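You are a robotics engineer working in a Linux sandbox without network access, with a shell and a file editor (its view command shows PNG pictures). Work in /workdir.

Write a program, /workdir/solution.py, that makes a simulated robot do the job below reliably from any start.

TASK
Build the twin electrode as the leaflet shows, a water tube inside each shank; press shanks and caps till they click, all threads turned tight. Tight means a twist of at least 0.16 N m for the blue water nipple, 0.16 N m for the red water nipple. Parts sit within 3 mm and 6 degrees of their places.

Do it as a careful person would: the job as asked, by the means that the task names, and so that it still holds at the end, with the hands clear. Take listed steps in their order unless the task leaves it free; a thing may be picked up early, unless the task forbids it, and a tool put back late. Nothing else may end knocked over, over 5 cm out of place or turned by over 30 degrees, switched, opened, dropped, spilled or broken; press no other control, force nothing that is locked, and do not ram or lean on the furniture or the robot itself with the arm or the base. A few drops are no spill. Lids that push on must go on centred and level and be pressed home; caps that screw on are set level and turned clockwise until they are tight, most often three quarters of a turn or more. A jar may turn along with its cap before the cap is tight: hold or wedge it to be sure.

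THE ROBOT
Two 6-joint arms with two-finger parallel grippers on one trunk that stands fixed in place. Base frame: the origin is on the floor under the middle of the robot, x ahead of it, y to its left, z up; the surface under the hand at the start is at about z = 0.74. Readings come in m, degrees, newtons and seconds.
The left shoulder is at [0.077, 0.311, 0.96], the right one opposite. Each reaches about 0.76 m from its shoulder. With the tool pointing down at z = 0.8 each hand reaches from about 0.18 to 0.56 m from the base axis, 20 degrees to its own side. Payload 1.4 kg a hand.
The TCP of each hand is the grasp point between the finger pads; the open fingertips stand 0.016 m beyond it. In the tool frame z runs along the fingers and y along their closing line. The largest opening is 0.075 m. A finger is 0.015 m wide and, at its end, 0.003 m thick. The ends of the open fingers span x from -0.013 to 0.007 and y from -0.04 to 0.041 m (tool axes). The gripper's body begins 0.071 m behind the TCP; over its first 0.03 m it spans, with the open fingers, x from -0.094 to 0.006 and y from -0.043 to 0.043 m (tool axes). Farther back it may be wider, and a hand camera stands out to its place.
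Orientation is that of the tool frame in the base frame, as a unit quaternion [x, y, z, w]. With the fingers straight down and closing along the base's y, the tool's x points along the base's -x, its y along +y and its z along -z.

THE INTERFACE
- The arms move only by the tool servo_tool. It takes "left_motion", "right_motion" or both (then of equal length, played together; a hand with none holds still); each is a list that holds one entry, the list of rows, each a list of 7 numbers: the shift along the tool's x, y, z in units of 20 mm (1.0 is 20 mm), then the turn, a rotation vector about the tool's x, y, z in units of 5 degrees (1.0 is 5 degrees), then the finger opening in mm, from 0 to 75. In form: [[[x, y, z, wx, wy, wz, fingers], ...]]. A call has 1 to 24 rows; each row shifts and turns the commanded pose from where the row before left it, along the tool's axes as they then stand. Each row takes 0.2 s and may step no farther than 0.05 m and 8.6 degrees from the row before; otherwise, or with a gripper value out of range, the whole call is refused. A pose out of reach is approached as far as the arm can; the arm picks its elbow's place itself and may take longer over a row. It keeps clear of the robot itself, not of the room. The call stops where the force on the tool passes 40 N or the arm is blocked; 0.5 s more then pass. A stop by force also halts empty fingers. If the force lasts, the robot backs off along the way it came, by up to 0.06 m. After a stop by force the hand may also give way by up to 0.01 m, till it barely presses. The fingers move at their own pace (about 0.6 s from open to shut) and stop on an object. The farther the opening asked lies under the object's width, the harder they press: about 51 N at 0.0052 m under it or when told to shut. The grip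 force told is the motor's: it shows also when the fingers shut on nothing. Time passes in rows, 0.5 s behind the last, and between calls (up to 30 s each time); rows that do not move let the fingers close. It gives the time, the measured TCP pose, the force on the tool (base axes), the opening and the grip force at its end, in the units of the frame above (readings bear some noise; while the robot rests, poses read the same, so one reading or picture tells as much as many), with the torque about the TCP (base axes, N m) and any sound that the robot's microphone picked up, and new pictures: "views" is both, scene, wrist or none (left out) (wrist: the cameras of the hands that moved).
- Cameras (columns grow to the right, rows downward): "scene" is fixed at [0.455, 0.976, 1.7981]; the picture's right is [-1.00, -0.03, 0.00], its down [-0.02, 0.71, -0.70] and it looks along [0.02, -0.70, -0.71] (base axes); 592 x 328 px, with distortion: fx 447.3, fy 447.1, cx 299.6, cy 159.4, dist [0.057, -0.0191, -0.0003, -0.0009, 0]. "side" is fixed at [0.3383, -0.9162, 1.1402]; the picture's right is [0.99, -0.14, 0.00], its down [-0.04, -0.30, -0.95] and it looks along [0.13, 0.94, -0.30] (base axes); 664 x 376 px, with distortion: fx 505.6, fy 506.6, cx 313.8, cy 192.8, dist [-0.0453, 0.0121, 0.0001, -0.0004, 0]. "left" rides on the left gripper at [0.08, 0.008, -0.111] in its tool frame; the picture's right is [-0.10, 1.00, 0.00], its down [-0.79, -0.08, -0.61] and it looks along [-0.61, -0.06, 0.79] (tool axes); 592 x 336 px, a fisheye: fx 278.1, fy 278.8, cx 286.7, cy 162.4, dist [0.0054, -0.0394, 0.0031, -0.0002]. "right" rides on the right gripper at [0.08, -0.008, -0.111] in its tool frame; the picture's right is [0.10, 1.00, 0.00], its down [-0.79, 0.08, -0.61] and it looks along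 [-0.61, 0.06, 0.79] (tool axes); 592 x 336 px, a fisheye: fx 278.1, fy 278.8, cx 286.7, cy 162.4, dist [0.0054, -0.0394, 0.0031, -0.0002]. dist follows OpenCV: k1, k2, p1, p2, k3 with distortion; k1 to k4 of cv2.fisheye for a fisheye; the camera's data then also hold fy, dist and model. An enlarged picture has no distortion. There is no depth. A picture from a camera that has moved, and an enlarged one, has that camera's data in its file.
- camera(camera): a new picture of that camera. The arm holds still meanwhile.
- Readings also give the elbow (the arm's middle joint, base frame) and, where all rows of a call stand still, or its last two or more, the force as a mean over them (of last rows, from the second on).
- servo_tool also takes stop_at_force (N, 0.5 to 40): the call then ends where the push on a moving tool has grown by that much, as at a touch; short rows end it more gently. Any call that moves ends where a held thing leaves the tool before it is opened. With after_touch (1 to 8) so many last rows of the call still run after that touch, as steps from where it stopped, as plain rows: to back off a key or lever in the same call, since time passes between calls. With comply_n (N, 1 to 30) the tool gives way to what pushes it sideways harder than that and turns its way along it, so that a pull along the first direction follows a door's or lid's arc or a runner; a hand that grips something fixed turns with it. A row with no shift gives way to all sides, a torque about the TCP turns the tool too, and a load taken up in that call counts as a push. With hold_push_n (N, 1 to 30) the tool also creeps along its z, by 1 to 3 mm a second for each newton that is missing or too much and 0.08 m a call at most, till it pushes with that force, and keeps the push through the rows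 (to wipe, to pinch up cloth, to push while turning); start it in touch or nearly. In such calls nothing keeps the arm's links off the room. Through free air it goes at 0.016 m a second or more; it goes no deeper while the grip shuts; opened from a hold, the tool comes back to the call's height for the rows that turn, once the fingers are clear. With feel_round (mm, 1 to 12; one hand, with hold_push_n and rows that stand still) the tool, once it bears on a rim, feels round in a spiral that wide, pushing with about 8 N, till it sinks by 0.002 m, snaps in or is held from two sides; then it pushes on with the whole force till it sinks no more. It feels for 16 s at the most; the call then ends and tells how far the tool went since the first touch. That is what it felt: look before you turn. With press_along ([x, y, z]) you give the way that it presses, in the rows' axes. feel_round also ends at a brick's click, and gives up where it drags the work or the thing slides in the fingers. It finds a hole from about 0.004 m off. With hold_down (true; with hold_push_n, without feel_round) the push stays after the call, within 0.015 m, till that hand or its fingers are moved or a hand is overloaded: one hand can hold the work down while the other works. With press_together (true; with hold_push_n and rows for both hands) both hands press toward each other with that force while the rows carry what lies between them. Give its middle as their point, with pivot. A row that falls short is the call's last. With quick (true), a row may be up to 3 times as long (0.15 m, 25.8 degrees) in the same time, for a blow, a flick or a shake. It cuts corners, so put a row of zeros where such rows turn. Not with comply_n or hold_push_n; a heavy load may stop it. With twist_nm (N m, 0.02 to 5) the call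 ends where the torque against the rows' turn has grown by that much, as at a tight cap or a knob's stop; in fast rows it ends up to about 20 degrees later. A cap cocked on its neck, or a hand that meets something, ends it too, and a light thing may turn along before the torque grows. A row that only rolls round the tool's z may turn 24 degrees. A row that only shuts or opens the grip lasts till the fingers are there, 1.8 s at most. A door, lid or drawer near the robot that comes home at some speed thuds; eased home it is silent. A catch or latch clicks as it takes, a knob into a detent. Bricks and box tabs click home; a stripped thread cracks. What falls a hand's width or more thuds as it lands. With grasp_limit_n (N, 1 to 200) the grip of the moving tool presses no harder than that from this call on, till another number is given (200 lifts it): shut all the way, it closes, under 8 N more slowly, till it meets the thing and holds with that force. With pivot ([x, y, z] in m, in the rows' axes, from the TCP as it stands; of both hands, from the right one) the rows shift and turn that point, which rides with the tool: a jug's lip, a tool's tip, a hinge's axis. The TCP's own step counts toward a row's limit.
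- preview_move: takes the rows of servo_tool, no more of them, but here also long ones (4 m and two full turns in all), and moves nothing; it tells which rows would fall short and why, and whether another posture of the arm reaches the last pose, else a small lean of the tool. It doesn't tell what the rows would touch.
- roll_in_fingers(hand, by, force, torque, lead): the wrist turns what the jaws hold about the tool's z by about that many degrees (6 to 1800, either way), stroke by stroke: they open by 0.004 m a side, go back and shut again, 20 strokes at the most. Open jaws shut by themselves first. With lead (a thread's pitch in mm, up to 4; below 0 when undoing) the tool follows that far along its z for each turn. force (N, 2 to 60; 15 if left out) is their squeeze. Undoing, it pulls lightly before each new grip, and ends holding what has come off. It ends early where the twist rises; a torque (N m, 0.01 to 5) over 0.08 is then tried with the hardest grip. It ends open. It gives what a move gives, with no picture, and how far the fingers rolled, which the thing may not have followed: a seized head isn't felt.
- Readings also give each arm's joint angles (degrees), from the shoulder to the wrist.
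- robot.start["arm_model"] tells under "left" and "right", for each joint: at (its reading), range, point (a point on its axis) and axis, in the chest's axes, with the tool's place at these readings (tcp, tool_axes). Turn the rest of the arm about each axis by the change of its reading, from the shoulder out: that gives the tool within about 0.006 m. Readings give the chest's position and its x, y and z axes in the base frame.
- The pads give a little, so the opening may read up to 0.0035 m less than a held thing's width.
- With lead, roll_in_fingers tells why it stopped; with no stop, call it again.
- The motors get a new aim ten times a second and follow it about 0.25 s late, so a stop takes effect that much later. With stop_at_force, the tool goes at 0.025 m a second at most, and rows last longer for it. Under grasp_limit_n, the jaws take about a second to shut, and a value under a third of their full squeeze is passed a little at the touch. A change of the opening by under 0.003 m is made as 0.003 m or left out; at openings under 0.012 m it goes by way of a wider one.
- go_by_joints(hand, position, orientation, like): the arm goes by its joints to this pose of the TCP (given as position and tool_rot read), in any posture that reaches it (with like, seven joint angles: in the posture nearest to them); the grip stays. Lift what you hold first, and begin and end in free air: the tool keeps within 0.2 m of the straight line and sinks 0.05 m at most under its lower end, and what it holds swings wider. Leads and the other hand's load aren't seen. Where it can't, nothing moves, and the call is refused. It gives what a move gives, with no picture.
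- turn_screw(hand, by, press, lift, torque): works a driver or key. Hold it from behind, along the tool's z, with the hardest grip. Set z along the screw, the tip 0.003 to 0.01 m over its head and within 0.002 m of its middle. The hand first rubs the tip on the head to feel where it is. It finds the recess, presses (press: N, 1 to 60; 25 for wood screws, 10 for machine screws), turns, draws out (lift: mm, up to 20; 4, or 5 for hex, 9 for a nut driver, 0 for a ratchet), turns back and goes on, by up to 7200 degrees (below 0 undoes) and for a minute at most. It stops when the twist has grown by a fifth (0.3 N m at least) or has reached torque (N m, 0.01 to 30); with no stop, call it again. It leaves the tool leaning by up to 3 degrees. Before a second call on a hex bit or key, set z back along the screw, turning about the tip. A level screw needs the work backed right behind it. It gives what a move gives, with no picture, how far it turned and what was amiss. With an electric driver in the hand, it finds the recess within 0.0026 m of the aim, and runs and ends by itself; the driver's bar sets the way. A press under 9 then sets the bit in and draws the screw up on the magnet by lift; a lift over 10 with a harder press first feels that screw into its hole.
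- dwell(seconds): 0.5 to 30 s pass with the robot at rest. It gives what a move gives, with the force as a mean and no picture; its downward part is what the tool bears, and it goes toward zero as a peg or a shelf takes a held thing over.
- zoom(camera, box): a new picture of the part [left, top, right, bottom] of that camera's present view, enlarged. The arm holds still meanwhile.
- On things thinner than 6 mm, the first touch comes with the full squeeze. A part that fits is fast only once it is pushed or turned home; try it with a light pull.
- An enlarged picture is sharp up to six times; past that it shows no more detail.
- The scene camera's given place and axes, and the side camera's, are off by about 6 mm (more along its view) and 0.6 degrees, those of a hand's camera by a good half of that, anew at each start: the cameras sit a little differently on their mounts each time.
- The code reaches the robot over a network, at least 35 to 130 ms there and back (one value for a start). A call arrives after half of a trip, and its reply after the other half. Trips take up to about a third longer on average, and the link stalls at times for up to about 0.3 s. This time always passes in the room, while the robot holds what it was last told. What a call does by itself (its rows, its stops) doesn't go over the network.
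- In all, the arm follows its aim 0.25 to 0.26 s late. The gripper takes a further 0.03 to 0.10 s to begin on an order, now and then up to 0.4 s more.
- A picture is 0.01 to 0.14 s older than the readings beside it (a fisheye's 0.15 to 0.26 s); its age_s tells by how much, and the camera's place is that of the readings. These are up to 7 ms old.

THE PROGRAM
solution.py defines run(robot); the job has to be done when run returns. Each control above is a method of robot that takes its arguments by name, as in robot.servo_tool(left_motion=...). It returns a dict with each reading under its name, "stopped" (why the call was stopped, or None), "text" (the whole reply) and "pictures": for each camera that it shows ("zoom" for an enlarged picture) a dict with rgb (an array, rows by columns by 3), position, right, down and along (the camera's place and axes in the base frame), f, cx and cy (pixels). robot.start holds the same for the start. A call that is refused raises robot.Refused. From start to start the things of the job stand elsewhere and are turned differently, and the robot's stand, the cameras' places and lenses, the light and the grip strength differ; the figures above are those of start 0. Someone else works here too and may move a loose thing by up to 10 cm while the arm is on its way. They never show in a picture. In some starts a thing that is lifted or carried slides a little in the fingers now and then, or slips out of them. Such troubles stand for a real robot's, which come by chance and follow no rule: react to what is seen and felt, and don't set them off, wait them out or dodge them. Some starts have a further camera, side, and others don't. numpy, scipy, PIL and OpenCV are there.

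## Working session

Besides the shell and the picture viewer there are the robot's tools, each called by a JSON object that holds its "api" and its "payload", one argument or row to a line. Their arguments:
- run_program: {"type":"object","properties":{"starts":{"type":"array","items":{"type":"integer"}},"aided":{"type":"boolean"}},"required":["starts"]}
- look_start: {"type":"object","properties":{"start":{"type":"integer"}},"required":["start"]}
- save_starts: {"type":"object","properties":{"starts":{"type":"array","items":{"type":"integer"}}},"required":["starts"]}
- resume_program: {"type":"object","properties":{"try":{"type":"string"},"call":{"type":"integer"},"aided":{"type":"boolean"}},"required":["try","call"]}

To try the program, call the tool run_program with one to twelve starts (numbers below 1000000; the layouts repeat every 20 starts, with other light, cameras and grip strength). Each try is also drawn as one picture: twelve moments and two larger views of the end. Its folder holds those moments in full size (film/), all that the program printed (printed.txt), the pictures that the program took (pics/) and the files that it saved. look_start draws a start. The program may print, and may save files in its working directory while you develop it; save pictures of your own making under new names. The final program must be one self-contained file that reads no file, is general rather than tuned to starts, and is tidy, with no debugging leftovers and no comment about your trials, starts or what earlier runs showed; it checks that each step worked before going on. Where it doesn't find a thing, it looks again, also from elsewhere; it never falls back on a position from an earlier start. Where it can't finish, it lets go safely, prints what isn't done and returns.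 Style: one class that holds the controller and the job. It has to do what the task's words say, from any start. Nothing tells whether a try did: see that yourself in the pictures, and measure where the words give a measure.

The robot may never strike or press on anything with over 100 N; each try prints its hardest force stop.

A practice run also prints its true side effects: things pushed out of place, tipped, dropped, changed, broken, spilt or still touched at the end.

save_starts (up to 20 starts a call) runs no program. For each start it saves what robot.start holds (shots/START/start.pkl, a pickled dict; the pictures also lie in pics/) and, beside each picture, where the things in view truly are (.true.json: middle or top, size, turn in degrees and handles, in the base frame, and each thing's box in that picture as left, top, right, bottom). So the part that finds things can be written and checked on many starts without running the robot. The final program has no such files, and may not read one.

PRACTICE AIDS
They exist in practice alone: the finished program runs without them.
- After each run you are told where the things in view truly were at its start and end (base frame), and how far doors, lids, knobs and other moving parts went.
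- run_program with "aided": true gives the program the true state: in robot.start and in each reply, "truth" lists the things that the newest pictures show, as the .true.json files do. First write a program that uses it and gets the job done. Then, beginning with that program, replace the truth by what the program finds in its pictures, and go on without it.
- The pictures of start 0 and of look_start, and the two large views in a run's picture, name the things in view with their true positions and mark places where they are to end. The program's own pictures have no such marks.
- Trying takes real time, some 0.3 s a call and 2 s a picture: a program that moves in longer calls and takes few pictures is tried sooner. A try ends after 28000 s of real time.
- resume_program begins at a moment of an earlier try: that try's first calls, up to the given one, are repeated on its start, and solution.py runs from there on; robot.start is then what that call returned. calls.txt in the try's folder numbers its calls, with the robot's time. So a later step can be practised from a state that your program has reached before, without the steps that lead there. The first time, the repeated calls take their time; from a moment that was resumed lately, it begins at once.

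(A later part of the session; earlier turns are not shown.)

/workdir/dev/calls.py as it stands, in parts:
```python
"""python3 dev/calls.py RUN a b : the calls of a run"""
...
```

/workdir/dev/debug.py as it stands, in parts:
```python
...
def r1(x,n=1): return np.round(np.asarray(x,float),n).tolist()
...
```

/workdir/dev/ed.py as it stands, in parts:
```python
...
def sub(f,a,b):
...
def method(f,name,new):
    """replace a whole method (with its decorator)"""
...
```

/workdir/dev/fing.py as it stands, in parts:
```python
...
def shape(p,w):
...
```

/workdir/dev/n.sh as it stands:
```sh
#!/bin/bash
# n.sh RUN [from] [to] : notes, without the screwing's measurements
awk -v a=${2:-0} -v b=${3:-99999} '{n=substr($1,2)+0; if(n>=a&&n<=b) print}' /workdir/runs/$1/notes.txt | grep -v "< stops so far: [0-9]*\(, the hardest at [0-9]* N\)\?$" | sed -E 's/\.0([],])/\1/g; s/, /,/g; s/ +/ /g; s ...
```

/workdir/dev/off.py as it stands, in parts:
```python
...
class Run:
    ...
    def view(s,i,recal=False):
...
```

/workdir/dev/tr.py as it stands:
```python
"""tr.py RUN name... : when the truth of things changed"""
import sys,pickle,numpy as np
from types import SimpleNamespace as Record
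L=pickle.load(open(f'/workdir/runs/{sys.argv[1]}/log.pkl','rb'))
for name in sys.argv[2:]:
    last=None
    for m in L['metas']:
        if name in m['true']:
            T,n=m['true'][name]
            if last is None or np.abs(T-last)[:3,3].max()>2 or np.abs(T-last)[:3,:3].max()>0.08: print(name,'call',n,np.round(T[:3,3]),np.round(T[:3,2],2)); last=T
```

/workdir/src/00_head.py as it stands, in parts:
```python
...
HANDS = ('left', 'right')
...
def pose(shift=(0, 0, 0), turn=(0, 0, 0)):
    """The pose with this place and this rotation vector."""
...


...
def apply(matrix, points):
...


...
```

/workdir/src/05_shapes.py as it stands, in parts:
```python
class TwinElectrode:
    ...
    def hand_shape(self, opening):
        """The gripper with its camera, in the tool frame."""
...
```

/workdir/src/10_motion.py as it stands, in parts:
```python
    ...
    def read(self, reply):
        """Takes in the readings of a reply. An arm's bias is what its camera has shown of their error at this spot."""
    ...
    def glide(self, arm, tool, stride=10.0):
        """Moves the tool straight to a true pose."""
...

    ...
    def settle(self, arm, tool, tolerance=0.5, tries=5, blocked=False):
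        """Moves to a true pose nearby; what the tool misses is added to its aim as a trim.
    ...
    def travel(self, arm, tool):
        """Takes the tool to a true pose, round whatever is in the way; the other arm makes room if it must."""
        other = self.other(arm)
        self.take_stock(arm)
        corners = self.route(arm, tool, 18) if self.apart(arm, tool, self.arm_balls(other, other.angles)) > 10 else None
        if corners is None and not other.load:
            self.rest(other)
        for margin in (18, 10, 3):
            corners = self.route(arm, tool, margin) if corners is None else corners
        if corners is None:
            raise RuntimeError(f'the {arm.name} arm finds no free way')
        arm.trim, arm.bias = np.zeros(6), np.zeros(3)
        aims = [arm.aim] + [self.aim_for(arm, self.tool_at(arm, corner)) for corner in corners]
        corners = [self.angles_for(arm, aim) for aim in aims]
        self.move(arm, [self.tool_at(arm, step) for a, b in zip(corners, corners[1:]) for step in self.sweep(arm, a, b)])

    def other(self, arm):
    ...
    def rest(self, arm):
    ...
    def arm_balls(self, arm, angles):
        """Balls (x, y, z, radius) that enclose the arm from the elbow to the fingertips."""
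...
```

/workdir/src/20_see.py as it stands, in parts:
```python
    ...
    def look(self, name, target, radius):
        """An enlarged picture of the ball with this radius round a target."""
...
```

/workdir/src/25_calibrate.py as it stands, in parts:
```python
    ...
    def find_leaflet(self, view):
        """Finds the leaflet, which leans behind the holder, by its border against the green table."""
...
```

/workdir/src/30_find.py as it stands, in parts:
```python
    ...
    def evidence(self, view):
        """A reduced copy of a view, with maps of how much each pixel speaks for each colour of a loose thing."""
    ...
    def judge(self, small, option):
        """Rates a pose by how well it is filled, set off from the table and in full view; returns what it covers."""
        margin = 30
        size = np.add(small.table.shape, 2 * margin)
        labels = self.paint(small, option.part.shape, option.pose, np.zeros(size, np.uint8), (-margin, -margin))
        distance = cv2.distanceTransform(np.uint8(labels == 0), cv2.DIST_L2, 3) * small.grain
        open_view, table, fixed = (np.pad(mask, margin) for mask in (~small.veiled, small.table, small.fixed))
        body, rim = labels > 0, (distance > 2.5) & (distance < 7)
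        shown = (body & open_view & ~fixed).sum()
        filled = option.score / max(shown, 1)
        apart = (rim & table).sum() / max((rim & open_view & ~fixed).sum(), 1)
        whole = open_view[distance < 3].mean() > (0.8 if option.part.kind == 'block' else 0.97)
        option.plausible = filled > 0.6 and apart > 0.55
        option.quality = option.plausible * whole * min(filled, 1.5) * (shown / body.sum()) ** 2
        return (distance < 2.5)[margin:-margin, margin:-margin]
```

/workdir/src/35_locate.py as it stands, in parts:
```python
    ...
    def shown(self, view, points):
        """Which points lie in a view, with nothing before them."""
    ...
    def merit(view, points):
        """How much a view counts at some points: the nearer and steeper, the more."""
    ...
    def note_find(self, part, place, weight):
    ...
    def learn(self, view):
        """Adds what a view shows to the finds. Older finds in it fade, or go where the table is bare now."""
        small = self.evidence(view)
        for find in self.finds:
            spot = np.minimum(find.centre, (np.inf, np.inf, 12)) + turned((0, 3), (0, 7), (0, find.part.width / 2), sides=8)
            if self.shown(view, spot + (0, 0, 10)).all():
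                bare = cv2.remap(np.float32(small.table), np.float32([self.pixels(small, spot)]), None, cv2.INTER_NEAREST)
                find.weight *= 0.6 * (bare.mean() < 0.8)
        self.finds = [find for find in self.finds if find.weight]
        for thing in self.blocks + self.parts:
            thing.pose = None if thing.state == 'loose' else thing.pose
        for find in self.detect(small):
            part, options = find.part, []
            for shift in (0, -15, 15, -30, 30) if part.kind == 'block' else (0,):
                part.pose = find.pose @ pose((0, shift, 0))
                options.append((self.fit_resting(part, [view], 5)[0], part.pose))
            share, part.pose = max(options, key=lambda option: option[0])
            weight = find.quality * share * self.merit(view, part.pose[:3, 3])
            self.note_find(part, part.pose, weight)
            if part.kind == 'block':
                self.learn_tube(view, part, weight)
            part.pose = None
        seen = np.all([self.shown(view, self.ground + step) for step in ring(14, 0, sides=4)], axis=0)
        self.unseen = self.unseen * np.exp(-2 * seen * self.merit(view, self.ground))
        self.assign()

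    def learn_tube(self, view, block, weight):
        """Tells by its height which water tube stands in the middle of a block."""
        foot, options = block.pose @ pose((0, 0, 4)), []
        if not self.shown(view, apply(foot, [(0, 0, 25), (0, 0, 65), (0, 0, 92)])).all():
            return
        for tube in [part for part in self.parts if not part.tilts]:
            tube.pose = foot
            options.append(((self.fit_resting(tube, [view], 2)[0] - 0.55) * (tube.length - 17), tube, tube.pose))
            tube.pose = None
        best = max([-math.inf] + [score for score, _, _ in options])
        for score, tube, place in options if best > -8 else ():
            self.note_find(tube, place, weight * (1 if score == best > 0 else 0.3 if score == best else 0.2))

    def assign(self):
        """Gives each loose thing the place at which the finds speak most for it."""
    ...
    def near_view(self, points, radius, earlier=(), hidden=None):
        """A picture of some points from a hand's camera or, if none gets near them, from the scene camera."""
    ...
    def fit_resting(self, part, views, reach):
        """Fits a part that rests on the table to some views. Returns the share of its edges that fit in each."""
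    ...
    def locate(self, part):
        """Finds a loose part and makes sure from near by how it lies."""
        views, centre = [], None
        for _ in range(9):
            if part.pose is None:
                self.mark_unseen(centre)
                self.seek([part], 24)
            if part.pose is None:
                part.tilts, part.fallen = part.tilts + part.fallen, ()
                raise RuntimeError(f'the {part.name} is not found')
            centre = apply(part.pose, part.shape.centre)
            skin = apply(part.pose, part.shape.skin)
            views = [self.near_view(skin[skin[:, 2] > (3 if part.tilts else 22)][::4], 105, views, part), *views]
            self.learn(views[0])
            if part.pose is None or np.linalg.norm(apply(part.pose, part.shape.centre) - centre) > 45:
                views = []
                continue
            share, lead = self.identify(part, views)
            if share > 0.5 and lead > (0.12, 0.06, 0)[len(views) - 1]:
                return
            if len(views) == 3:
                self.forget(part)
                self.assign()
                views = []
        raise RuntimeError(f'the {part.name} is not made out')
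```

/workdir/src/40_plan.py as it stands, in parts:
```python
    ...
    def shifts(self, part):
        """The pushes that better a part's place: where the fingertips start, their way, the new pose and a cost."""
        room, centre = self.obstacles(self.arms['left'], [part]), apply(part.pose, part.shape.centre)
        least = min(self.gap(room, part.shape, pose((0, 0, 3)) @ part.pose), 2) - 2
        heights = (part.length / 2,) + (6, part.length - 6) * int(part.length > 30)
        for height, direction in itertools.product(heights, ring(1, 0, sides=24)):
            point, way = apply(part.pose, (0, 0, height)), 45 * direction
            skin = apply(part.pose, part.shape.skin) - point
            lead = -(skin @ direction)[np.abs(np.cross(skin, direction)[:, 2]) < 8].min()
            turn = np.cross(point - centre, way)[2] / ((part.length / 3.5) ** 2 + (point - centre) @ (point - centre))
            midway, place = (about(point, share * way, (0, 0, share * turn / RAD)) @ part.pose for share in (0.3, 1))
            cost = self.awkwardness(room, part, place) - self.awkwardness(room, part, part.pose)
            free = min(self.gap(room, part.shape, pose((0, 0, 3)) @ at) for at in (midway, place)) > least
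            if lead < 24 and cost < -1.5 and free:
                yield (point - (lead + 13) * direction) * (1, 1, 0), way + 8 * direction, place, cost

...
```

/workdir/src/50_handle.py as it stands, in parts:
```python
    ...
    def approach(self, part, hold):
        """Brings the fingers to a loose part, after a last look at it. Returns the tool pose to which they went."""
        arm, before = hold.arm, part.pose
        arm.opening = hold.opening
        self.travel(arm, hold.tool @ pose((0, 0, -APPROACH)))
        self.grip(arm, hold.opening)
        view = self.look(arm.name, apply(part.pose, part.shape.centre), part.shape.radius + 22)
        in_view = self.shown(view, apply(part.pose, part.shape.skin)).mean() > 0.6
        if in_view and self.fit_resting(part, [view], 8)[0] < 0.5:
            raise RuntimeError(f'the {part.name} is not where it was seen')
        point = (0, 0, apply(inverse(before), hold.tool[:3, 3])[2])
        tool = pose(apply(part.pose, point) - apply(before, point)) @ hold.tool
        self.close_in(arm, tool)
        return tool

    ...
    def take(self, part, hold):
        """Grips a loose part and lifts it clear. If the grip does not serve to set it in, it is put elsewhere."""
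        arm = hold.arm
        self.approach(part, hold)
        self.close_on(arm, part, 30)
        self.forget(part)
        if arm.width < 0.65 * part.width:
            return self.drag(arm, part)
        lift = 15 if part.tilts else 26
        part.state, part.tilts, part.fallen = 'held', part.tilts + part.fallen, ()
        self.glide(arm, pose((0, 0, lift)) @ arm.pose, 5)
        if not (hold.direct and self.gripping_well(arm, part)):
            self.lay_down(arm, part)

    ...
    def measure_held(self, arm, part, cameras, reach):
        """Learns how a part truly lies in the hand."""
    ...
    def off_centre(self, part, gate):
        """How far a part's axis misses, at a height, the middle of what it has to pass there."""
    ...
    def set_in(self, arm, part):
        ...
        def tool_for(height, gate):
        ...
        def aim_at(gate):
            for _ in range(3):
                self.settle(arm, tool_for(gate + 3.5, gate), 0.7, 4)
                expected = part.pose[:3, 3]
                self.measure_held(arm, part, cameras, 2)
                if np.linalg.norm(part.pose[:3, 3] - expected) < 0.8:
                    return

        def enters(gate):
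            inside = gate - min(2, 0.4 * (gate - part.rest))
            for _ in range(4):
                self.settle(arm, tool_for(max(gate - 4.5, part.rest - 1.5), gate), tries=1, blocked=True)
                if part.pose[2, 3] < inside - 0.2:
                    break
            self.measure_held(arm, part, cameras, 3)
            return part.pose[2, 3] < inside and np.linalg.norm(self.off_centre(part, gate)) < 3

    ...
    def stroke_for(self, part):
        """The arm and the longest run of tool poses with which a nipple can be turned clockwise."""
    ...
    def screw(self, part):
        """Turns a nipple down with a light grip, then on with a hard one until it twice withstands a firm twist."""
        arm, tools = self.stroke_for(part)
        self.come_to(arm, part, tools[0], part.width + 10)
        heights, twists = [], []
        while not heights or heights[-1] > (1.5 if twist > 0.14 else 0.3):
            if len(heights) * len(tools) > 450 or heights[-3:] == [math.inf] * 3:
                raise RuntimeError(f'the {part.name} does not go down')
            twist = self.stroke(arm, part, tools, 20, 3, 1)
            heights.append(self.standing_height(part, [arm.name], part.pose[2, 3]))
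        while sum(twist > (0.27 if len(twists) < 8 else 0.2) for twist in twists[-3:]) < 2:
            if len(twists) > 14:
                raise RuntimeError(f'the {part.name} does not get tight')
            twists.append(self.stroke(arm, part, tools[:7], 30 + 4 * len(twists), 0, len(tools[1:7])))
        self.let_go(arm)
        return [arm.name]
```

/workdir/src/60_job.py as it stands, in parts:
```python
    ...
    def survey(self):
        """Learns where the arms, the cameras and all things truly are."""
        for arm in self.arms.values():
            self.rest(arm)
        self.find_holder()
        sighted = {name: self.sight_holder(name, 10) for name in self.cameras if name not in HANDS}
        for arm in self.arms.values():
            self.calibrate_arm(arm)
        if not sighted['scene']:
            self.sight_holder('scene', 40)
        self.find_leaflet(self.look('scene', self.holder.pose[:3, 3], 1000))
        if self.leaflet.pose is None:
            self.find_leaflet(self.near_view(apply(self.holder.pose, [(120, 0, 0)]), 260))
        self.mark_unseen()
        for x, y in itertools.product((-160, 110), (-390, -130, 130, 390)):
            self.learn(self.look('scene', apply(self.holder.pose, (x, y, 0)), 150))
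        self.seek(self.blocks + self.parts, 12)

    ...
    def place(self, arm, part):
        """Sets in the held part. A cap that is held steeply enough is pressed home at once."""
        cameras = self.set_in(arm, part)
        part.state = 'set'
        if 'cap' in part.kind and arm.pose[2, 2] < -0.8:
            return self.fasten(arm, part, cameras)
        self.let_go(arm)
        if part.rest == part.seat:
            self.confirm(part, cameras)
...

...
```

View /workdir/dev/t.png

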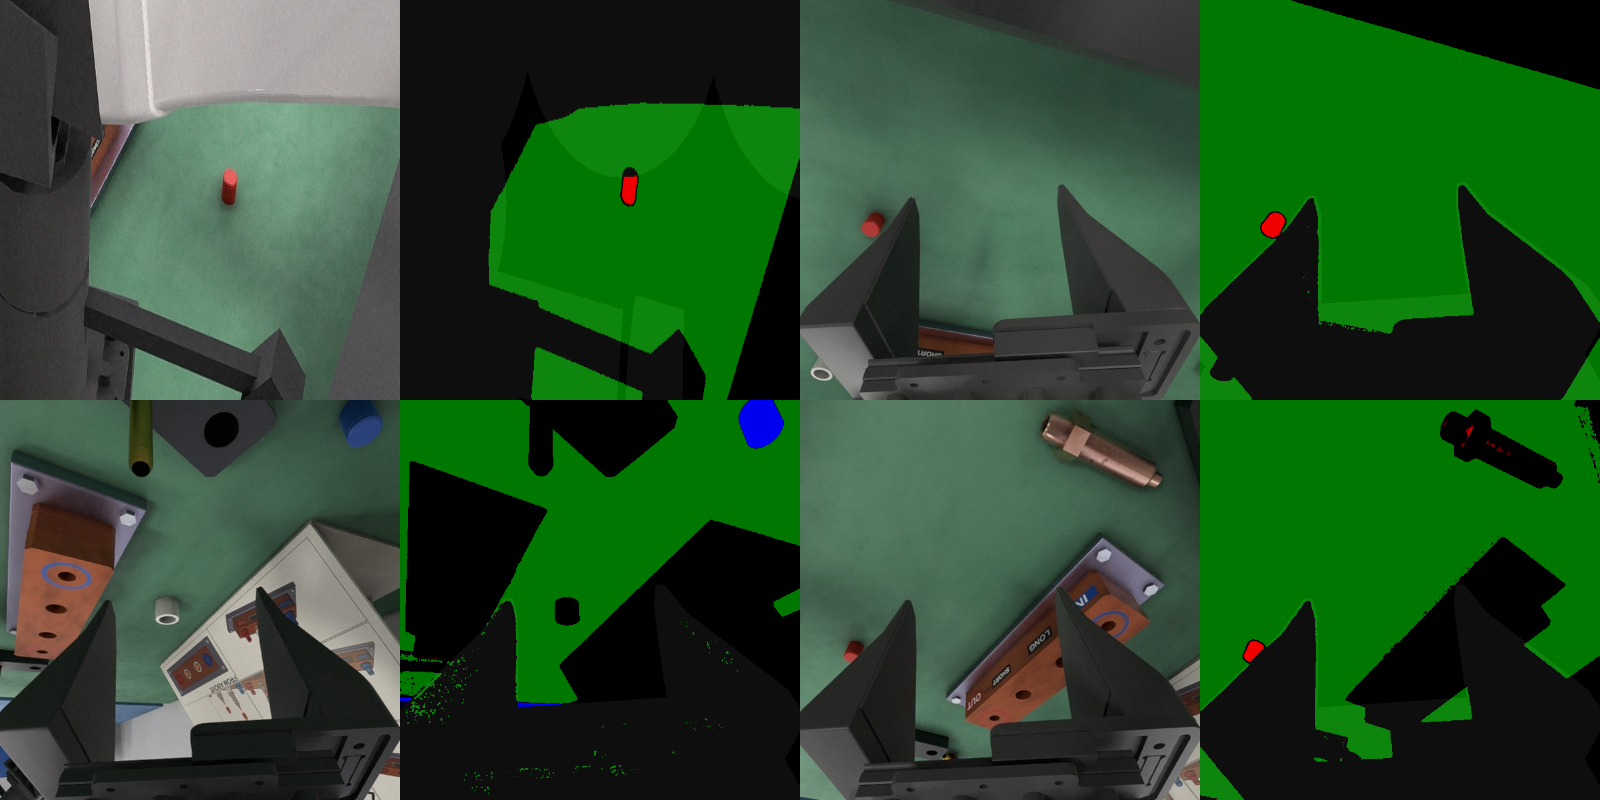

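```bash
cd /workdir/dev; W=170 ./n.sh 027_start55 296 322; python3 calls.py 027_start55 300 316 j | grep -v zoom; W=170 ./n.sh 027_start55 622 680
```

```text
[303 t597] stroke 17 20 1.46
[304 t597] m [0,0,48.1] -> [0,-0.2,47.7] lean [0.3,0.3] [92] true [-2,1,48] tilt 0 b [1,-2,-0]
[310 t609] < right hand out of reach,approached as far as the arm can: row 1 (row 1: the arm can't take that pose from this posture; short by 0.0 m and 4.0 degrees)
[310 t611] PRINT Trying again: the right arm was stopped: right hand out of reach,approached as far as the arm can
[310 t611] RECOVER red water nipple set False
[313 t619] AIM OFF left [-10.9,-7.7,13.8] [1.3,2.6,3.1]
[316 t622] m [0,0,47.7] -> [-0,-0,47.2] lean [-0.1,-0.3] [97] true [-2,1,47] tilt 0 b [-1,1,0]
[316 t622] recovered set
[316 t622] STEP red water nipple set
[317 t626] AIM OFF right [-5.8,-1,2] [2,-1.5,0.8]
300 t591 r {} 17 g0 [522.5 -36.6  70.7] w24.8 F [-3. -8. -1.] M [0.92, -0.64, 1.46] [ 33  63   0  47  58 114  55]  []
301 t592 r {} 1 g0 [523.5 -38.6  70.8] w24.8 F [2. 0. 1.] M [0.46, -0.32, 0.53] [ 33  62   0  48  57 113  53]  []
302 t593 r {} 2 g36 [521.3 -40.5  71.3] w35.7 F [ 2. -0.  2.] M [0.45, -0.2, 0.57] [ 33  62   0  49  57 114  53]  []
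303 t597 r {} 16 g36 [524.9 -38.5  71. ] w35.7 F [8. 4. 0.] M [-0.08, 0.07, -0.04] [ 27  63   0  48  58  69 -61]  []
305 t600 r {} 8 g36 [526.3 -41.2  68.8] w35.7 F [-0.  0.  0.] M [0.02, -0.03, 0.01] [ 26  63   0  47  59  69 -61]  []
306 t602 r {} 8 g36 [526.8 -41.5  70.7] w35.7 F [-6. -2. -1.] M [0.04, -0.05, 0.0] [ 26  63   0  46  59  68 -61]  []
307 t604 r {'grasp_limit_n': 20} 2 g0 [525.8 -41.2  71. ] w24.9 F [0. 0. 0.] M [0.03, -0.14, -0.01] [ 26  64   0  46  60  68 -61]  []
308 t608 r {} 17 g0 [522.7 -36.5  71.4] w25.0 F [-2. -8.  0.] M [0.87, -0.56, 1.52] [ 33  63   0  47  58 113  55]  []
309 t609 r {} 1 g0 [522.9 -37.   71.6] w25.1 F [-9. -8. -1.] M [0.55, -0.56, 0.68] [ 33  64   0  45  59 113  53]  []
310 t611 r {} 2 g36 [522.3 -38.8  71.9] w36.2 F [ 2. -1.  1.] M [0.36, -0.2, 0.35] [ 33  64   0  46  58 112  50]  []
311 t613 r {} 8 g36 [520.5 -41.   72.2] w36.3 F [-1. -2. -0.] M [0.33, -0.22, 0.53] [ 33  64   0  45  60 113  49]  []
312 t616 l {} 8 g75 [428.8  51.1 131.8] w74.2 F [0. 5. 1.] M [-0.19, 0.03, -0.14] [ 36  15   0 128 -15  95   0]  []
313 t619 l {} 13 g75 [251.5 363.3 246.7] w74.7 F [-2. -2. -2.] M [0.11, -0.05, 0.0] [-19  -1   0 105  81  89  -2]  []
314 t621 r {} 8 g36 [507.2 -39.3 128.5] w36.2 F [7. 4. 0.] M [-0.01, 0.11, -0.01] [31 40  0 78 31 93  3]  []
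315 t622 r {} 2 g75 [506.1 -38.9 127.6] w75.0 F [ 3.  0. -0.] M [0.0, 0.0, -0.02] [31 40  0 79 31 93  3]  []
[622 t1165] m [0,0,20] -> [0.2,0.3,20.2] lean [0.3,-0.3] [76,83] true [-3,1,20] tilt 0 b [-1,-0,-1]
[622 t1165] STEP long shank loose
[625 t1171] identify left [0.82,0.43] [612,111,12] [-0.17,-0.98,-0.05]
[625 t1171] plan left tilt 24.0 open 50 total 7.9 ROUGH
[628 t1176] last look [0.85] [-0.7,1.5,-0.6,0.2,-0.5,0.7]
[635 t1191] closed left width 26.8 in hand [4.3,-0,-2.4] [-0.59,0,0.8]
[636 t1191] < stopped in row 4 (left hand): the held thing left the tool; the commanded pose is now the measured one
[636 t1193] PRINT Trying again: the left arm was stopped: stopped in row 4 (left hand): the held thing left the tool; the commanded pose is now the measured one
[636 t1193] RECOVER long shank held False
[637 t1194] recovered held
[637 t1194] STEP long shank held
[637 t1194] PRINT Trying again: the long shank can not be set in as it is held
[637 t1194] RECOVER long shank held True
[641 t1212] AIM OFF left [14,-1.9,-0.8] [0.1,2.3,0.4]
[646 t1222] recovered loose
[646 t1222] STEP long shank loose
[650 t1231] identify right [0.54,0.27] [394,-116,12] [0.47,-0.88,-0.06]
[650 t1231] plan right tilt 70.0 open 38 total 5.2 direct
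[653 t1241] last look [0.43] [0.2,-3.3,1.1,0.2,0.7,-1]
[653 t1241] PRINT Trying again: the long shank is not where it was seen
[653 t1241] RECOVER long shank loose False
[653 t1241] recovered loose
[653 t1241] STEP long shank loose
[656 t1248] identify right [0.51,0.21] [394,-116,12] [0.47,-0.88,-0.06]
[656 t1248] plan right tilt 70.0 open 38 total 5.3 direct
[659 t1256] last look [0.45] [0.2,-3.3,1.6,0.4,0.7,-0.5]
[659 t1256] PRINT Trying again: the long shank is not where it was seen
[659 t1256] RECOVER long shank loose False
[659 t1256] recovered loose
[659 t1256] STEP long shank loose
[662 t1263] identify right [0.54,0.27] [394,-116,12] [0.47,-0.88,-0.06]
[662 t1263] plan right tilt 70.0 open 38 total 5.3 direct
[665 t1272] last look [0.45] [0.2,-2.8,1.7,0.2,0.8,-0.7]
[665 t1272] PRINT Trying again: the long shank is not where it was seen
[665 t1272] RECOVER long shank loose False
[665 t1272] recovered loose
[665 t1272] STEP long shank loose
[668 t1278] identify right [0.61,0.3] [395,-115,11] [0.5,-0.86,-0.05]
[668 t1278] plan right tilt 70.0 open 38 total 5.4 direct
[671 t1287] last look [0.64] [0.7,-3.6,1,0.5,1.1,0.4]
[676 t1298] closed right width 19.5 in hand [41.6,-0,21] [-0.94,0,-0.33]
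[677 t1299] STEP long shank held
[677 t1299] setting 1.4 watcher 2.6
[678 t1305] AIM OFF right [22.9,-0.8,-2.4] [0.1,3.6,0.5]
```

```bash
cd /workdir/dev; W=170 ./n.sh 027_start70 690 745; python3 calls.py 027_start70 712 724 j | grep -v zoom
```

```text
[694 t1311] m [-2.3,-0.9,67.1] -> [-4.9,-1.6,69.3] lean [-0.4,0.1] [78,89] true [-4,-1,69] tilt 1 b [-1,-0,-2]
[700 t1323] m [0.4,-0.3,39.1] -> [0.2,-0.8,38.1] lean [-0.2,0.3] [100,97] true [1,-1,39] tilt 0 b [-1,-1,-2]
[703 t1326] m [-0.6,-0.4,39] -> [-0.5,0.1,38.6] lean [0.1,0.1] [100,97] true [-0,-0,39] tilt 0 b [-1,-1,-2]
[706 t1330] m [-0.3,0.4,33.7] -> [0,0.3,34] lean [-0.2,-0] [100,97] true [1,-0,34] tilt 0 b [-1,-0,-2]
[712 t1339] m [0,0,20] -> [0.2,-0.2,19.7] lean [0.2,-0.1] [82,80] true [1,-0,20] tilt 0 b [-2,1,-2]
[712 t1339] STEP long shank loose
[716 t1349] identify left [0.56,0.19] [441,104,12] [-0.99,0.15,-0.05]
[716 t1349] plan left tilt -42.0 open 38 total 8.4 direct
[719 t1354] last look [0.55] [-0.2,-2.3,1.3,-0.4,0.6,-2.1]
[721 t1358] < stopped in row 4 (left hand): the force on the tool passed its limit at 40 N (the readings are from after the stop); the commanded pose is now the measured 
[721 t1359] PRINT Trying again: the left arm was stopped: stopped in row 4 (left hand): the force on the tool passed its limit at 40 N (the readings are from after the st
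[721 t1359] RECOVER long shank loose False
[721 t1359] recovered loose
[721 t1359] STEP long shank loose
[725 t1366] identify left [0.6,0.23] [441,105,12] [-0.99,0.16,-0.05]
[725 t1366] plan left tilt -50.0 open 38 total 8.3 direct
[728 t1372] last look [0.65] [-0.5,-0.5,0.9,-1.6,0.1,-4.6]
[731 t1379] closed left width 18.7 in hand [-37.7,-0,39.9] [0.77,0,-0.63]
[732 t1381] STEP long shank held
[732 t1381] setting 3.4 watcher 3.2
[742 t1403] m [1.2,1.6,134.2] -> [0.9,6.1,132.8] lean [0,-4.2] [75,83] true [2,2,132] tilt 4 b [0,2,-4]
713 t1345 r {} 15 g18 [ 251.8 -368.5  261.1] w17.5 F [ 2.  1. -1.] M [-0.05, -0.03, 0.01] [-19  -5   0 104  81  91   2]  []
714 t1348 l {} 9 g75 [434.8 114.8 119.2] w75.0 F [-2.  1. -1.] M [-0.05, -0.02, 0.0] [ 28  41   0  76  60  86 -38]  []
715 t1349 l {} 2 g75 [434.8 114.6 119.2] w75.0 F [-2.  1. -1.] M [-0.02, 0.02, -0.04] [ 28  41   0  76  60  86 -38]  []
717 t1353 l {} 13 g38 [402.  113.   35.5] w38.4 F [-2. -1.  2.] M [0.03, 0.07, 0.06] [ 34  27   0 143 -37 108  17]  []
718 t1354 l {} 2 g38 [402.  113.   35.6] w38.4 F [-2. -0.  1.] M [0.03, 0.0, 0.03] [ 34  27   0 143 -37 108  17]  []
720 t1358 l {} 12 g38 [422.6 110.4  21.1] w38.4 F [-0.  0.  1.] M [0.02, 0.04, 0.0] [ 33  32   0 139 -39 107  16]  []
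721 t1359 l {} 4 g38 [428.2 110.   12. ] w38.4 F [-1.  0.  1.] M [0.03, 0.02, 0.05] [ 32  35   0 137 -40 106  16] stopped in row 4 (left hand): the force on the tool passed i []
722 t1362 l {} 8 g38 [428.3 110.3  11.9] w38.4 F [-0.  0.  1.] M [0.02, 0.0, 0.02] [ 32  35   0 137 -40 106  16]  []
723 t1365 l {} 13 g38 [435.9 110.1 121.6] w38.4 F [-4.  3. -1.] M [0.03, -0.05, 0.03] [ 29  42   0  74  61  86 -37]  []
724 t1366 l {} 2 g75 [436.1 109.5 122.1] w75.0 F [-1.  1.  0.] M [0.03, -0.01, 0.02] [ 29  42   0  74  61  86 -37]  []
```

```bash
cd /workdir/dev; python3 - <<'EOF'
from off import *
r=Run('027_start70'); d=r.d
for n,name,k,rep in r.log['calls']:
    if n in (720,721,722,730):
        print(n,rep['text'][:700] if n==721 else ''); d.read(rep); a=d.arms['left']; sk=apply(a.pose,d.hand_shape(38).skin); print(r1(a.pose[:3,3]),r1(a.pose[:3,2],2),r1(a.pose[:3,1],2),'lowest',r1(sk[sk[:,2].argmin()]), 'cam', r1(sk[sk[:,0]<340][:,2].min()))
        if n==721: print(np.round(k['left_motion'][0],2))
EOF
python3 tr.py 027_start70 "long shank" | head -4; SIZE=360 python3 pv.py 027_start70 716 719 725 728; cp t.png t2.png;  SIZE=360 python3 pv.py 027_start55 650 653 668 671; python3 -c "
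import cv2,numpy as np; cv2.imwrite('t.png',np.vstack([cv2.imread('t2.png'),cv2.imread('t.png')]))"
```

```text
720 
[423.0, 110.2, 25.2] [0.77, -0.14, -0.62] [0.16, 0.99, -0.02] lowest [435.2, 130.0, 10.3] cam 15.0
721 time: 1359.4
left_position: [0.4282, 0.11, 0.752]
left_tool_rot: [0.071, 0.903, -0.045, 0.421]
left_ft_force: [-0.8, 0.0, 1.3]
left_moment: [0.03, 0.02, 0.05]
left_width: 0.0384
left_grasp_force: 0.1
left_joint angles: [32.2, 35.1, 0.0, 137.0, -40.2, 106.4, 15.9]
left_elbow: [0.2049, 0.2089, 1.176]
right_position: [0.2522, -0.3687, 1.0012]
right_tool_rot: [0.182, 0.983, -0.008, -0.004]
right_ft_force: [-0.3, 0.3, 0.3]
right_moment: [0.0, -0.01, -0.02]
right_width: 0.0175
right_grasp_force: 0.2
right_joint angles: [-19.2, -4.8, 0.0, 104.5, 80.7, 91.0, 1.8]
right_elbow: [0.0579, -0.2991, 1.223]
left joints allow a turn about the tool's z of: [140.0, -100.0]
chest position: [-0.0001, -0.0001, 0
[428.6, 109.7, 16.2] [0.77, -0.13, -0.63] [0.16, 0.99, -0.01] lowest [440.8, 129.6, 1.4] cam 6.8
[[-0.   0.   0.2  0.  -0.  -0.  38. ]
 [-0.   0.   0.2  0.  -0.  -0.  38. ]
 [-0.   0.   0.2  0.  -0.  -0.  38. ]
 [-0.   0.   0.2  0.  -0.  -0.  38. ]]
722 
[428.7, 110.0, 16.1] [0.77, -0.13, -0.63] [0.16, 0.99, -0.02] lowest [441.0, 129.8, 1.3] cam 6.0
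730 
[433.4, 107.1, 18.9] [0.68, -0.07, -0.73] [0.16, 0.99, 0.06] lowest [436.7, 85.4, 2.0] cam 29.8
long shank call 3 [460. 150.  22.] [-0.4  -0.9  -0.14]
long shank call 741 [525.  82. 132.] [0.03 0.06 1.  ]
long shank call 747 [520.  84. 119.] [0. 0. 1.]
long shank call 750 [521.  85. 111.] [0. 0. 1.]
```

View /workdir/dev/t.png

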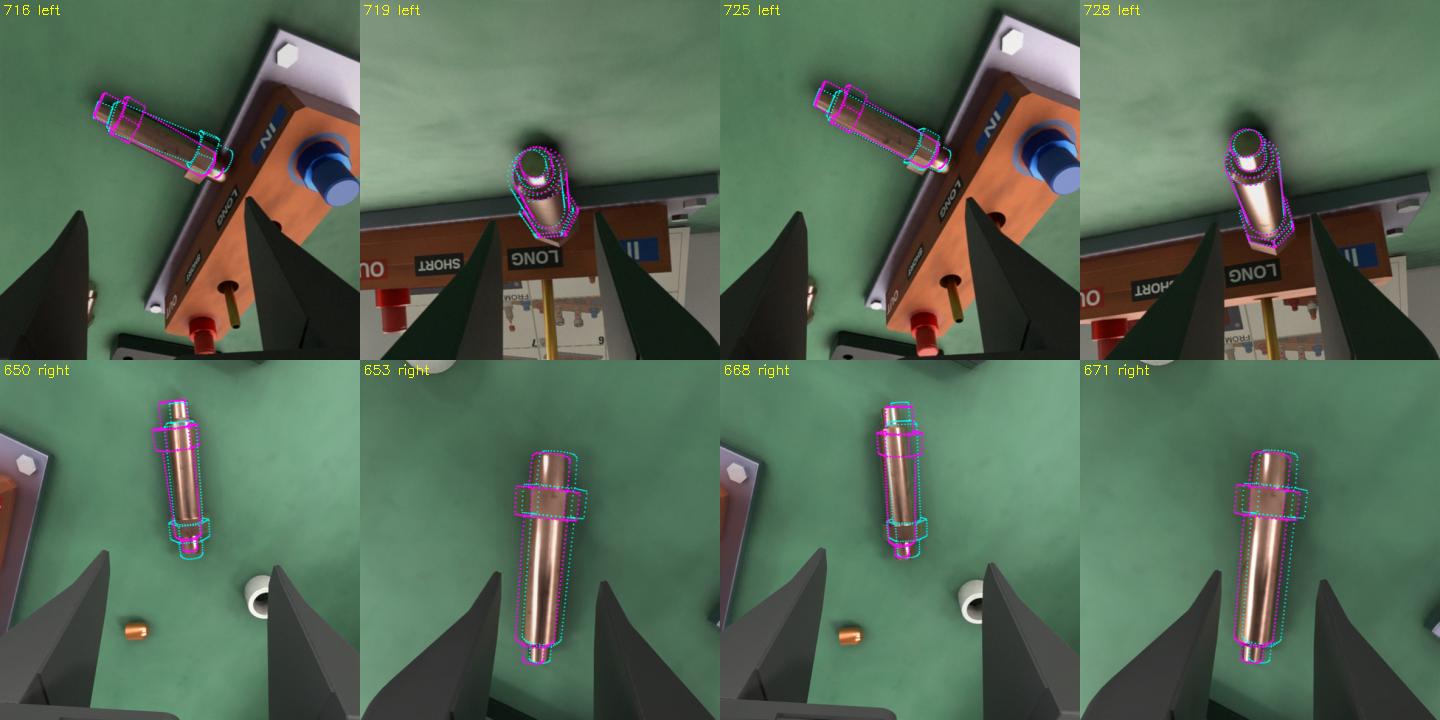

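```bash
cd /workdir/dev; W=140 ./n.sh 027_start61 765 900 | grep -v "] m " | head -50;  W=140 ./n.sh 027_start44 96 135 | grep -v "] m "; W=140 ./n.sh 027_start57 880 915 | grep -v "] m "; W=140 ./n.sh 027_start70 476 505 | grep -v "] m "; cat ../runs/02[47]_start*/notes.txt | grep -A1 "last look" | awk '/last look/{gsub(/[][]/,"",$5); s=$5; getline; print s, ($0~/not where/)?"X":""}' | sort -n | head -40 | tr '\n' ' '
```

```text
[772 t1436] STEP long shank loose
[775 t1438] identify left [0.84,0.3] [593,88,12] [-0.14,0.99,-0.05]
[775 t1438] plan NONE
[775 t1438] SHOVE left 2.7 [-0,-53,0] [589,149.8,20.3] [0.31,-0.14,-0.94]
[788 t1494] STEP long shank loose
[791 t1498] identify left [0.83,0.4] [597,55,12] [-0.14,0.99,-0.05]
[791 t1498] plan right tilt 30.0 open 38 total 20.6 ROUGH
[799 t1523] PRINT Trying again: the fingers missed the long shank
[799 t1523] RECOVER long shank loose False
[802 t1527] recovered loose
[802 t1527] STEP long shank loose
[805 t1529] identify left [0.73,0.26] [598,66,12] [-0.28,0.96,-0.05]
[805 t1529] plan left tilt 49.0 open 65 total 13.4 ROUGH
[816 t1562] closed left width 34.2 in hand [-5.6,0,14.8] [0.8,-0,-0.61]
[819 t1571] < stopped in row 7 (left hand): the held thing left the tool; the commanded pose is now the measured one
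[819 t1574] PRINT Trying again: the left arm was stopped: stopped in row 7 (left hand): the held thing left the tool; the commanded pose is 
[819 t1574] RECOVER long shank held False
[844 t1616] recovered loose
[844 t1616] STEP long shank loose
[850 t1625] identify left [0.77,0.35] [610,19,12] [-0.2,0.98,-0.05]
[850 t1625] plan right tilt 36.0 open 65 total 9.0 ROUGH
[853 t1633] last look [0.77] [-1.3,0.7,2.3,-0.3,-0.5,-0.8]
[858 t1644] closed right width 33.4 in hand [5.5,0,-0.8] [-0.62,-0,0.78]
[861 t1654] < stopped in row 3 (right hand): the held thing left the tool; the commanded pose is now the measured one
[861 t1657] PRINT Trying again: the right arm was stopped: stopped in row 3 (right hand): the held thing left the tool; the commanded pose i
[861 t1657] RECOVER long shank held True
[877 t1681] recovered loose
[877 t1681] STEP long shank loose
[880 t1686] identify right [0.84,0.47] [604,24,12] [0.33,0.94,-0.05]
[880 t1686] plan right tilt 27.0 open 50 total 11.7 ROUGH
[883 t1696] last look [0.7] [-0.9,-4.1,0.1,0.2,-0.2,-1]
[890 t1712] closed right width 16.1 in hand [5,0,4.2] [-0.4,-0,0.91]
[898 t1737] STEP long shank loose
[96 t153] identify left [0.87,0.16] [626,260,13] [0.24,-0.97,0]
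[96 t153] plan left tilt 4.0 open 44 total 5.1 ROUGH
[99 t165] last look [0.94] [-1.1,1.4,-1.6,0.2,0.2,-0]
[106 t180] closed left width 25.2 in hand [-18.7,-0,2.3] [0.93,0,0.38]
[108 t181] < stopped in row 5 (left hand): the held thing left the tool; the commanded pose is now the measured one
[108 t191] PRINT Trying again: the left arm was stopped: stopped in row 5 (left hand): the held thing left the tool; the commanded pose is n
[108 t191] RECOVER blue water nipple held False
[127 t222] recovered loose
[127 t222] STEP blue water nipple loose
[130 t228] identify left [0.89,0.18] [642,429,13] [-0.09,1,0.01]
[130 t228] plan left tilt 70.0 open 44 total 10.2 direct
[133 t239] last look [0.9] [-1.1,-1,0,0.7,0.4,-0]
[882 t1653] last look [0.77] [0.5,0.4,-0.3,0.1,-0,0]
[887 t1664] closed right width 15.1 in hand [8.4,-0,9.8] [-1,0,0]
[888 t1665] STEP short shank's welding cap held
[888 t1665] setting 8.3 watcher 8.3
[890 t1673] < stopped in row 5 (right hand): the held thing left the tool; the commanded pose is now the measured one
[890 t1676] PRINT Trying again: the right arm was stopped: stopped in row 5 (right hand): the held thing left the tool; the commanded pose i
[890 t1676] RECOVER short shank's welding cap held False
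[904 t1703] AIM OFF right [5.3,2.2,-4] [-0.1,2.5,-0.6]
[906 t1705] recovered loose
[906 t1705] STEP short shank's welding cap loose
[909 t1708] identify right [0.77,0.04] [533,-284,8] [0.04,1,-0]
[912 t1715] identify right [0.88,0.26] [535,-281,8] [-0.08,1,-0]
[912 t1715] plan right tilt 70.0 open 34 total 6.3 direct
[915 t1724] last look [0.85] [0.6,0.4,-0.3,1.6,-0.1,-0]
[482 t891] regrip right width 16.6 watcher 7.7 ['right','left']
[485 t892] SEARCH
[486 t892] < stopped in row 2 (right hand): the held thing left the tool; the commanded pose is now the measured one
[486 t903] PRINT Trying again: the right arm was stopped: stopped in row 2 (right hand): the held thing left the tool; the commanded pose is
[486 t903] RECOVER red dust cap set False
0.0 X 0.0 X 0.0 X 0.01 X 0.02 X 0.24 X 0.31 X 0.42 X 0.43 X 0.45 X 0.45 X 0.47 X 0.49 X 0.51  0.52  0.55  0.55  0.59  0.6  0.61  0.62  0.62  0.64  0.65  0.65  0.66  0.66  0.67  0.67  0.67  0.67  0.67  0.67  0.69  0.7  0.7  0.7  0.7  0.71  0.71  
```

```bash
cd /workdir/dev; W=170 ./n.sh 027_start70 462 505; grep -B3 -A5 "not where" ../runs/02[47]_start*/notes.txt | grep -E "identify|last look" | sed -E 's/.*_start([0-9]+).notes.txt/\1/; s/\.0([],])/\1/g; s/, /,/g; s/ +/ /g' | cut -c1-75 | head -48
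```

```text
[464 t861] m [0.3,-0.1,79.5] -> [0.3,0.1,79.3] lean [-0.3,-0.4] [86,98] true [1,-0,79] tilt 0 b [-0,-1,-1]
[469 t867] m [0,-0,78] -> [0.2,-0,79.2] lean [1.7,0.3] [97,100] true [1,-0,79] tilt 2 b [-0,1,-1]
[469 t867] STEP red dust cap set
[482 t891] regrip right width 16.6 watcher 7.7 ['right','left']
[485 t892] m [-0,0.5,78.5] -> [3,2.1,78] lean [-2.6,-0.4] [43,30] true [7,5,76] tilt 47 b [-0,-1,-0]
[485 t892] SEARCH
[485 t892] m [0.6,0.7,79] -> [0.6,0.5,79] lean [31.5,22.5] [76,70] true [7,5,76] tilt 47 b [-0,-1,-0]
[486 t892] < stopped in row 2 (right hand): the held thing left the tool; the commanded pose is now the measured one
[486 t903] PRINT Trying again: the right arm was stopped: stopped in row 2 (right hand): the held thing left the tool; the commanded pose is now the measured one
[486 t903] RECOVER red dust cap set False
[493 t912] m [0,-0,77.9] -> [-0.1,0,74.2] lean [-0.2,-0] [12] true [166,131,-1] tilt 89 b [-1,-1,-0]
[497 t920] m [0,-0,78] -> [-0,-0,78.7] lean [0,0] [3] true [166,131,-1] tilt 89 b [-0,2,-2]
[501 t929] m [0,0,66] -> [0,-0.1,58] lean [0.1,-0.2] [26] true [166,131,-1] tilt 89 b [2,-3,0]
49-[72 t96] identify left [0.95,0.26] [354,-23,13] [0.48,-0.88,0]
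49-[76 t114] last look [0.24] [-0,5.3,4.9,-7,-0.1,-0]
49-[82 t124] identify right [0.86,0.13] [352,-19,13] [0.48,-0.88,-0]
49-[764 t1398] identify left [0.91,0.22] [615,176,8] [0.34,-0.94,-0]
49-[767 t1404] last look [0.01] [0,-0.3,-0.3,-0.6,-0,0]
49-[775 t1412] identify left [0.85,0.11] [630,107,8] [0.36,-0.93,0]
49-[779 t1420] identify right [0.87,0.24] [630,111,8] [0.34,-0.94,-0]
59-[247 t492] identify left [0.83,0.14] [610,33,13] [-0.97,0.25,-0.01]
59-[250 t502] last look [0.31] [-0.2,-2.2,-5,-0.4,0,-0]
59-[255 t506] identify left [0.89,0.21] [612,37,13] [-0.97,0.24,-0.01]
67-[415 t810] identify left [0.83,0.83] [508,269,10] [-0,0,1]
67-[418 t816] last look [0] [-0.2,0.3,0,0,-0,0]
67-[429 t829] identify left [0.66,0.66] [435,322,10] [0,0,1]
67-[674 t1265] identify right [0.52,0.27] [471,-305,12] [0.56,0.83,-0.06]
67-[677 t1268] last look [0.49] [0.8,1.9,0.7,-1.8,0.8,1.2]
67-[682 t1272] identify right [0.47,0.14] [471,-304,12] [0.56,0.83,-0.06]
67-[685 t1278] identify right [0.59,0.28] [469,-308,11] [0.53,0.84,-0.08]
51-[1011 t1884] identify right [0.96,0.96] [305,-284,13] [0,0.01,1]
51-[1015 t1895] last look [0.42] [-8.3,-19.2,1.2,0.1,-0.1,-0]
51-[1019 t1904] identify right [0.96,0.96] [306,-283,13] [0,-0,1]
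55-[650 t1231] identify right [0.54,0.27] [394,-116,12] [0.47,-0.88,-0.06]
55-[653 t1241] last look [0.43] [0.2,-3.3,1.1,0.2,0.7,-1]
55-[656 t1248] identify right [0.51,0.21] [394,-116,12] [0.47,-0.88,-0.06]
55-[659 t1256] last look [0.45] [0.2,-3.3,1.6,0.4,0.7,-0.5]
55-[662 t1263] identify right [0.54,0.27] [394,-116,12] [0.47,-0.88,-0.06]
55-[665 t1272] last look [0.45] [0.2,-2.8,1.7,0.2,0.8,-0.7]
55-[668 t1278] identify right [0.61,0.3] [395,-115,11] [0.5,-0.86,-0.05]
57-[570 t1057] identify left [0.61,0.31] [322,467,12] [0.86,-0.5,-0.06]
57-[573 t1064] last look [0.02] [-0,-4.8,-0.1,-1,0,-0.6]
57-[576 t1067] identify left [0.79,0.46] [278,452,12] [0.84,-0.54,-0.06]
61-[245 t449] identify right [0.92,0.19] [666,-145,12] [-0.9,-0.44,-0]
61-[248 t457] last look [0] [0,-0,0.1,0.3,0,-0]
61-[254 t464] identify right [0.86,0.15] [596,-185,12] [-0.9,-0.43,-0]
62-[804 t1465] identify left [0.69,0.69] [85,701,13] [0.01,0.01,1]
62-[807 t1470] last look [0.47] [1.8,-0.3,0.9,0.7,-0.1,0]
62-[810 t1475] identify left [0.49,0.49] [91,698,12] [0.01,0,1]
62-[813 t1481] identify left [0.69,0.69] [87,703,14] [0.01,0,1]
94-[820 t1544] identify left [0.88,0.18] [629,152,8] [-0.97,0.24,0]
94-[823 t1549] last look [0] [0,0,0,-0,0,0]
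94-[829 t1555] identify left [0.83,0.01] [672,198,8] [0.24,0.97,0]
94-[832 t1560] identify left [0.9,0.25] [673,198,8] [0.39,0.92,0]
```

```bash
cd /workdir/dev; cat > e.py <<'EOF'
from ed import *
H='src/50_handle.py'; P='src/40_plan.py'; M='src/10_motion.py'; J='src/60_job.py'; L='src/35_locate.py'; F='src/30_find.py'
# E
sub(H,"""        if in_view and self.fit_resting(part, [view], 8)[0] < 0.5:
""","""        if in_view and self.fit_resting(part, [view], 8)[0] < 0.37 + 0.012 * np.linalg.norm(part.moved[:3]):
""")
sub(L,"if share > 0.5 and lead >","if share > 0.45 and lead >")
# drag when askew
sub(H,"""        if arm.width < 0.65 * part.width:
""","""        if arm.width < 0.65 * part.width or part.length > 60 and arm.width > part.width + 9:
""")
# A, F
sub(H,"""                self.measure_held(arm, part, cameras, 2)
                if np.linalg.norm(part.pose[:3, 3] - expected) < 0.8:
""","""                self.measure_held(arm, part, cameras, 2)
                if expected[2] > gate + 8.5:
                    raise RuntimeError(f'something holds up the {part.name}')
                if np.linalg.norm(part.pose[:3, 3] - expected) < 0.8:
""")
sub(H,"""            for _ in range(4):
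                self.settle(arm, tool_for(max(gate - 4.5, part.rest - 1.5), gate), tries=1, blocked=True)
                if part.pose[2, 3] < inside - 0.2:
                    break
""","""            for attempt in range(5):
                if attempt and np.linalg.norm(self.off_centre(part, gate)) > 1:
                    self.glide(arm, tool_for(gate + 3.5, gate))
                self.settle(arm, tool_for(max(gate - 4.5 - attempt / 2, part.rest - 1.5), gate), tries=1, blocked=True)
                if part.pose[2, 3] < inside - 0.2:
                    break
""")
# D
sub(M,"self.arm_balls(other, other.angles)) > 10 else None","self.arm_balls(other, other.angles)) > 60 else None")
sub(H,"""        arm, tools = self.stroke_for(part)
""","""        arm, tools = self.stroke_for(part)
        self.rest(self.other(arm))
""")
# B
sub(J,"""        if 'cap' in part.kind and arm.pose[2, 2] < -0.8:
""","""        if -arm.pose[2, 2] > {'dust cap': 0.5, 'cap': 0.8}.get(part.kind, 1):
""")
# C
sub(J,"""            self.find_leaflet(self.near_view(apply(self.holder.pose, [(120, 0, 0)]), 260))
""","""            self.find_leaflet(self.near_view(apply(self.holder.pose, [(120, 0, 0)]), 260))
            for arm in self.arms.values():
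                self.rest(arm)
""")
sub(J,"self.seek(self.blocks + self.parts, 12)","self.seek(self.blocks + self.parts, 18)")
sub(F,"""        whole = open_view[distance < 3].mean() > (0.8 if option.part.kind == 'block' else 0.97)
        option.plausible = filled > 0.6 and apart > 0.55
        option.quality = option.plausible * whole * min(filled, 1.5) * (shown / body.sum()) ** 2
""","""        option.whole = open_view[distance < 3].mean() > (0.8 if option.part.kind == 'block' else 0.97)
        option.plausible = filled > 0.6 and apart > 0.55
        option.quality = min(filled, 1.5) * (shown / body.sum()) ** 2
""")
sub(L,'''        """Adds what a view shows to the finds. Older finds in it fade, or go where the table is bare now."""
        small = self.evidence(view)
        for find in self.finds:
''','''        """Adds what a view shows to the finds. In a near view older finds fade, or go if the table is bare there."""
        small = self.evidence(view)
        for find in self.finds if view.camera in HANDS else ():
''')
sub(L,"weight = find.quality * share * self.merit(view, part.pose[:3, 3])","weight = find.quality * share * self.merit(view, part.pose[:3, 3]) * (1 if find.whole else 0.1)")
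method(L,'learn_tube','''
    def learn_tube(self, view, block, weight):
        """Tells by its height which water tube stands in the middle of a block. Where that is hidden, either may."""
        foot, tubes = block.pose @ pose((0, 0, 4)), [part for part in self.parts if not part.tilts]
        options = [(0.0, tube, foot) for tube in tubes]
        if self.shown(view, apply(foot, [(0, 0, 25), (0, 0, 65), (0, 0, 92)])).all():
            for index, tube in enumerate(tubes):
                tube.pose = foot
                options[index] = (self.fit_resting(tube, [view], 2)[0] - 0.55) * (tube.length - 17), tube, tube.pose
                tube.pose = None
        best = max([-math.inf] + [score for score, _, _ in options])
        for score, tube, place in options if best > -8 else ():
            self.note_find(tube, place, weight * (0.05 if score == 0 else 0.15 if score < best else 1 if best > 0 else 0.3))
''')
method(L,'seek','''
    def view_near(self, thing, earlier):
        """A picture of a loose thing from near by."""
        skin = apply(thing.pose, thing.shape.skin)
        return self.near_view(skin[skin[:, 2] > (3 if thing.tilts else 22)][::4], 105, earlier, thing)

    def seek(self, things, looks):
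        """Looks in turn at the least seen part of the table and at a doubtful find, until some things are surely found."""
        near, views = np.linalg.norm(self.ground[:, None] - self.ground, axis=2) < 95, []
        for count in range(looks):
            doubtful = [thing for thing in things if thing.pose is None or thing.support < 0.45]
            placed = [thing for thing in doubtful if thing.pose is not None]
            patch = near[(near @ self.unseen ** 2).argmax()]
            if not doubtful:
                return
            if placed and count % 3 < 2:
                views.append(self.view_near(placed[count // 3 * 2 % len(placed) - count % 3], views))
            else:
                views.append(self.near_view(self.ground[patch & (self.unseen > self.unseen[patch].max() / 3)], 140, views))
                self.unseen[patch] *= 0.5
            self.learn(views[-1])
            if count % 3 == 2 and len(placed) < len(doubtful):
                self.learn(self.look('scene', self.ground[patch].mean(axis=0), 150))
''')
sub(L,"""            skin = apply(part.pose, part.shape.skin)
            views = [self.near_view(skin[skin[:, 2] > (3 if part.tilts else 22)][::4], 105, views, part), *views]
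""","""            views = [self.view_near(part, views), *views]
""")
EOF
python3 e.py; cd ..; python3 dev/build.py run; cd dev; export OMP_NUM_THREADS=1; time python3 sv.py
```

```text
2159 lines
024_start40 views 24 done 1 38s  long water tube s0.3 e1
024_start42 views 24 done None 38s  blue dust cap s0.0 einf; long shank's sleeve s0.1 e7
024_start43 views 24 done 15 27s  
024_start45 views 14 done 6 15s  
024_start46 views 24 done 10 27s  
024_start48 views 24 done 3 39s  long water tube s0.4 e3
024_start49 views 14 done 0 23s  
024_start50 views 18 done 10 23s  
024_start52 views 24 done 0 32s  short shank's sleeve s1.4 e14
024_start54 views 24 done 1 29s  
024_start59 views 24 done 0 28s  
024_start67 views 22 done 11 29s  
027_start44 views 24 done None 32s  short shank s0.4 e4
027_start51 views 24 done None 30s  short water tube s0.2 e4
027_start55 views 24 done 3 30s  
027_start56 views 24 done None 27s  short water tube s0.1 e5
027_start57 views 24 done 0 29s  
027_start58 views 24 done 6 35s  
027_start61 views 24 done 10 28s  
027_start62 views 10 done 2 12s  
027_start66 views 24 done None 24s  blue water nipple s2.0 e18; blue dust cap s0.2 e5; red dust cap s0.2 e6; short water tube s0.2 e5
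027_start70 views 17 done 0 24s  
027_start73 views 24 done 7 26s  
027_start94 views 24 done 1 28s  
real	5m45.405s
user	11m8.631s
sys	0m6.965s
```

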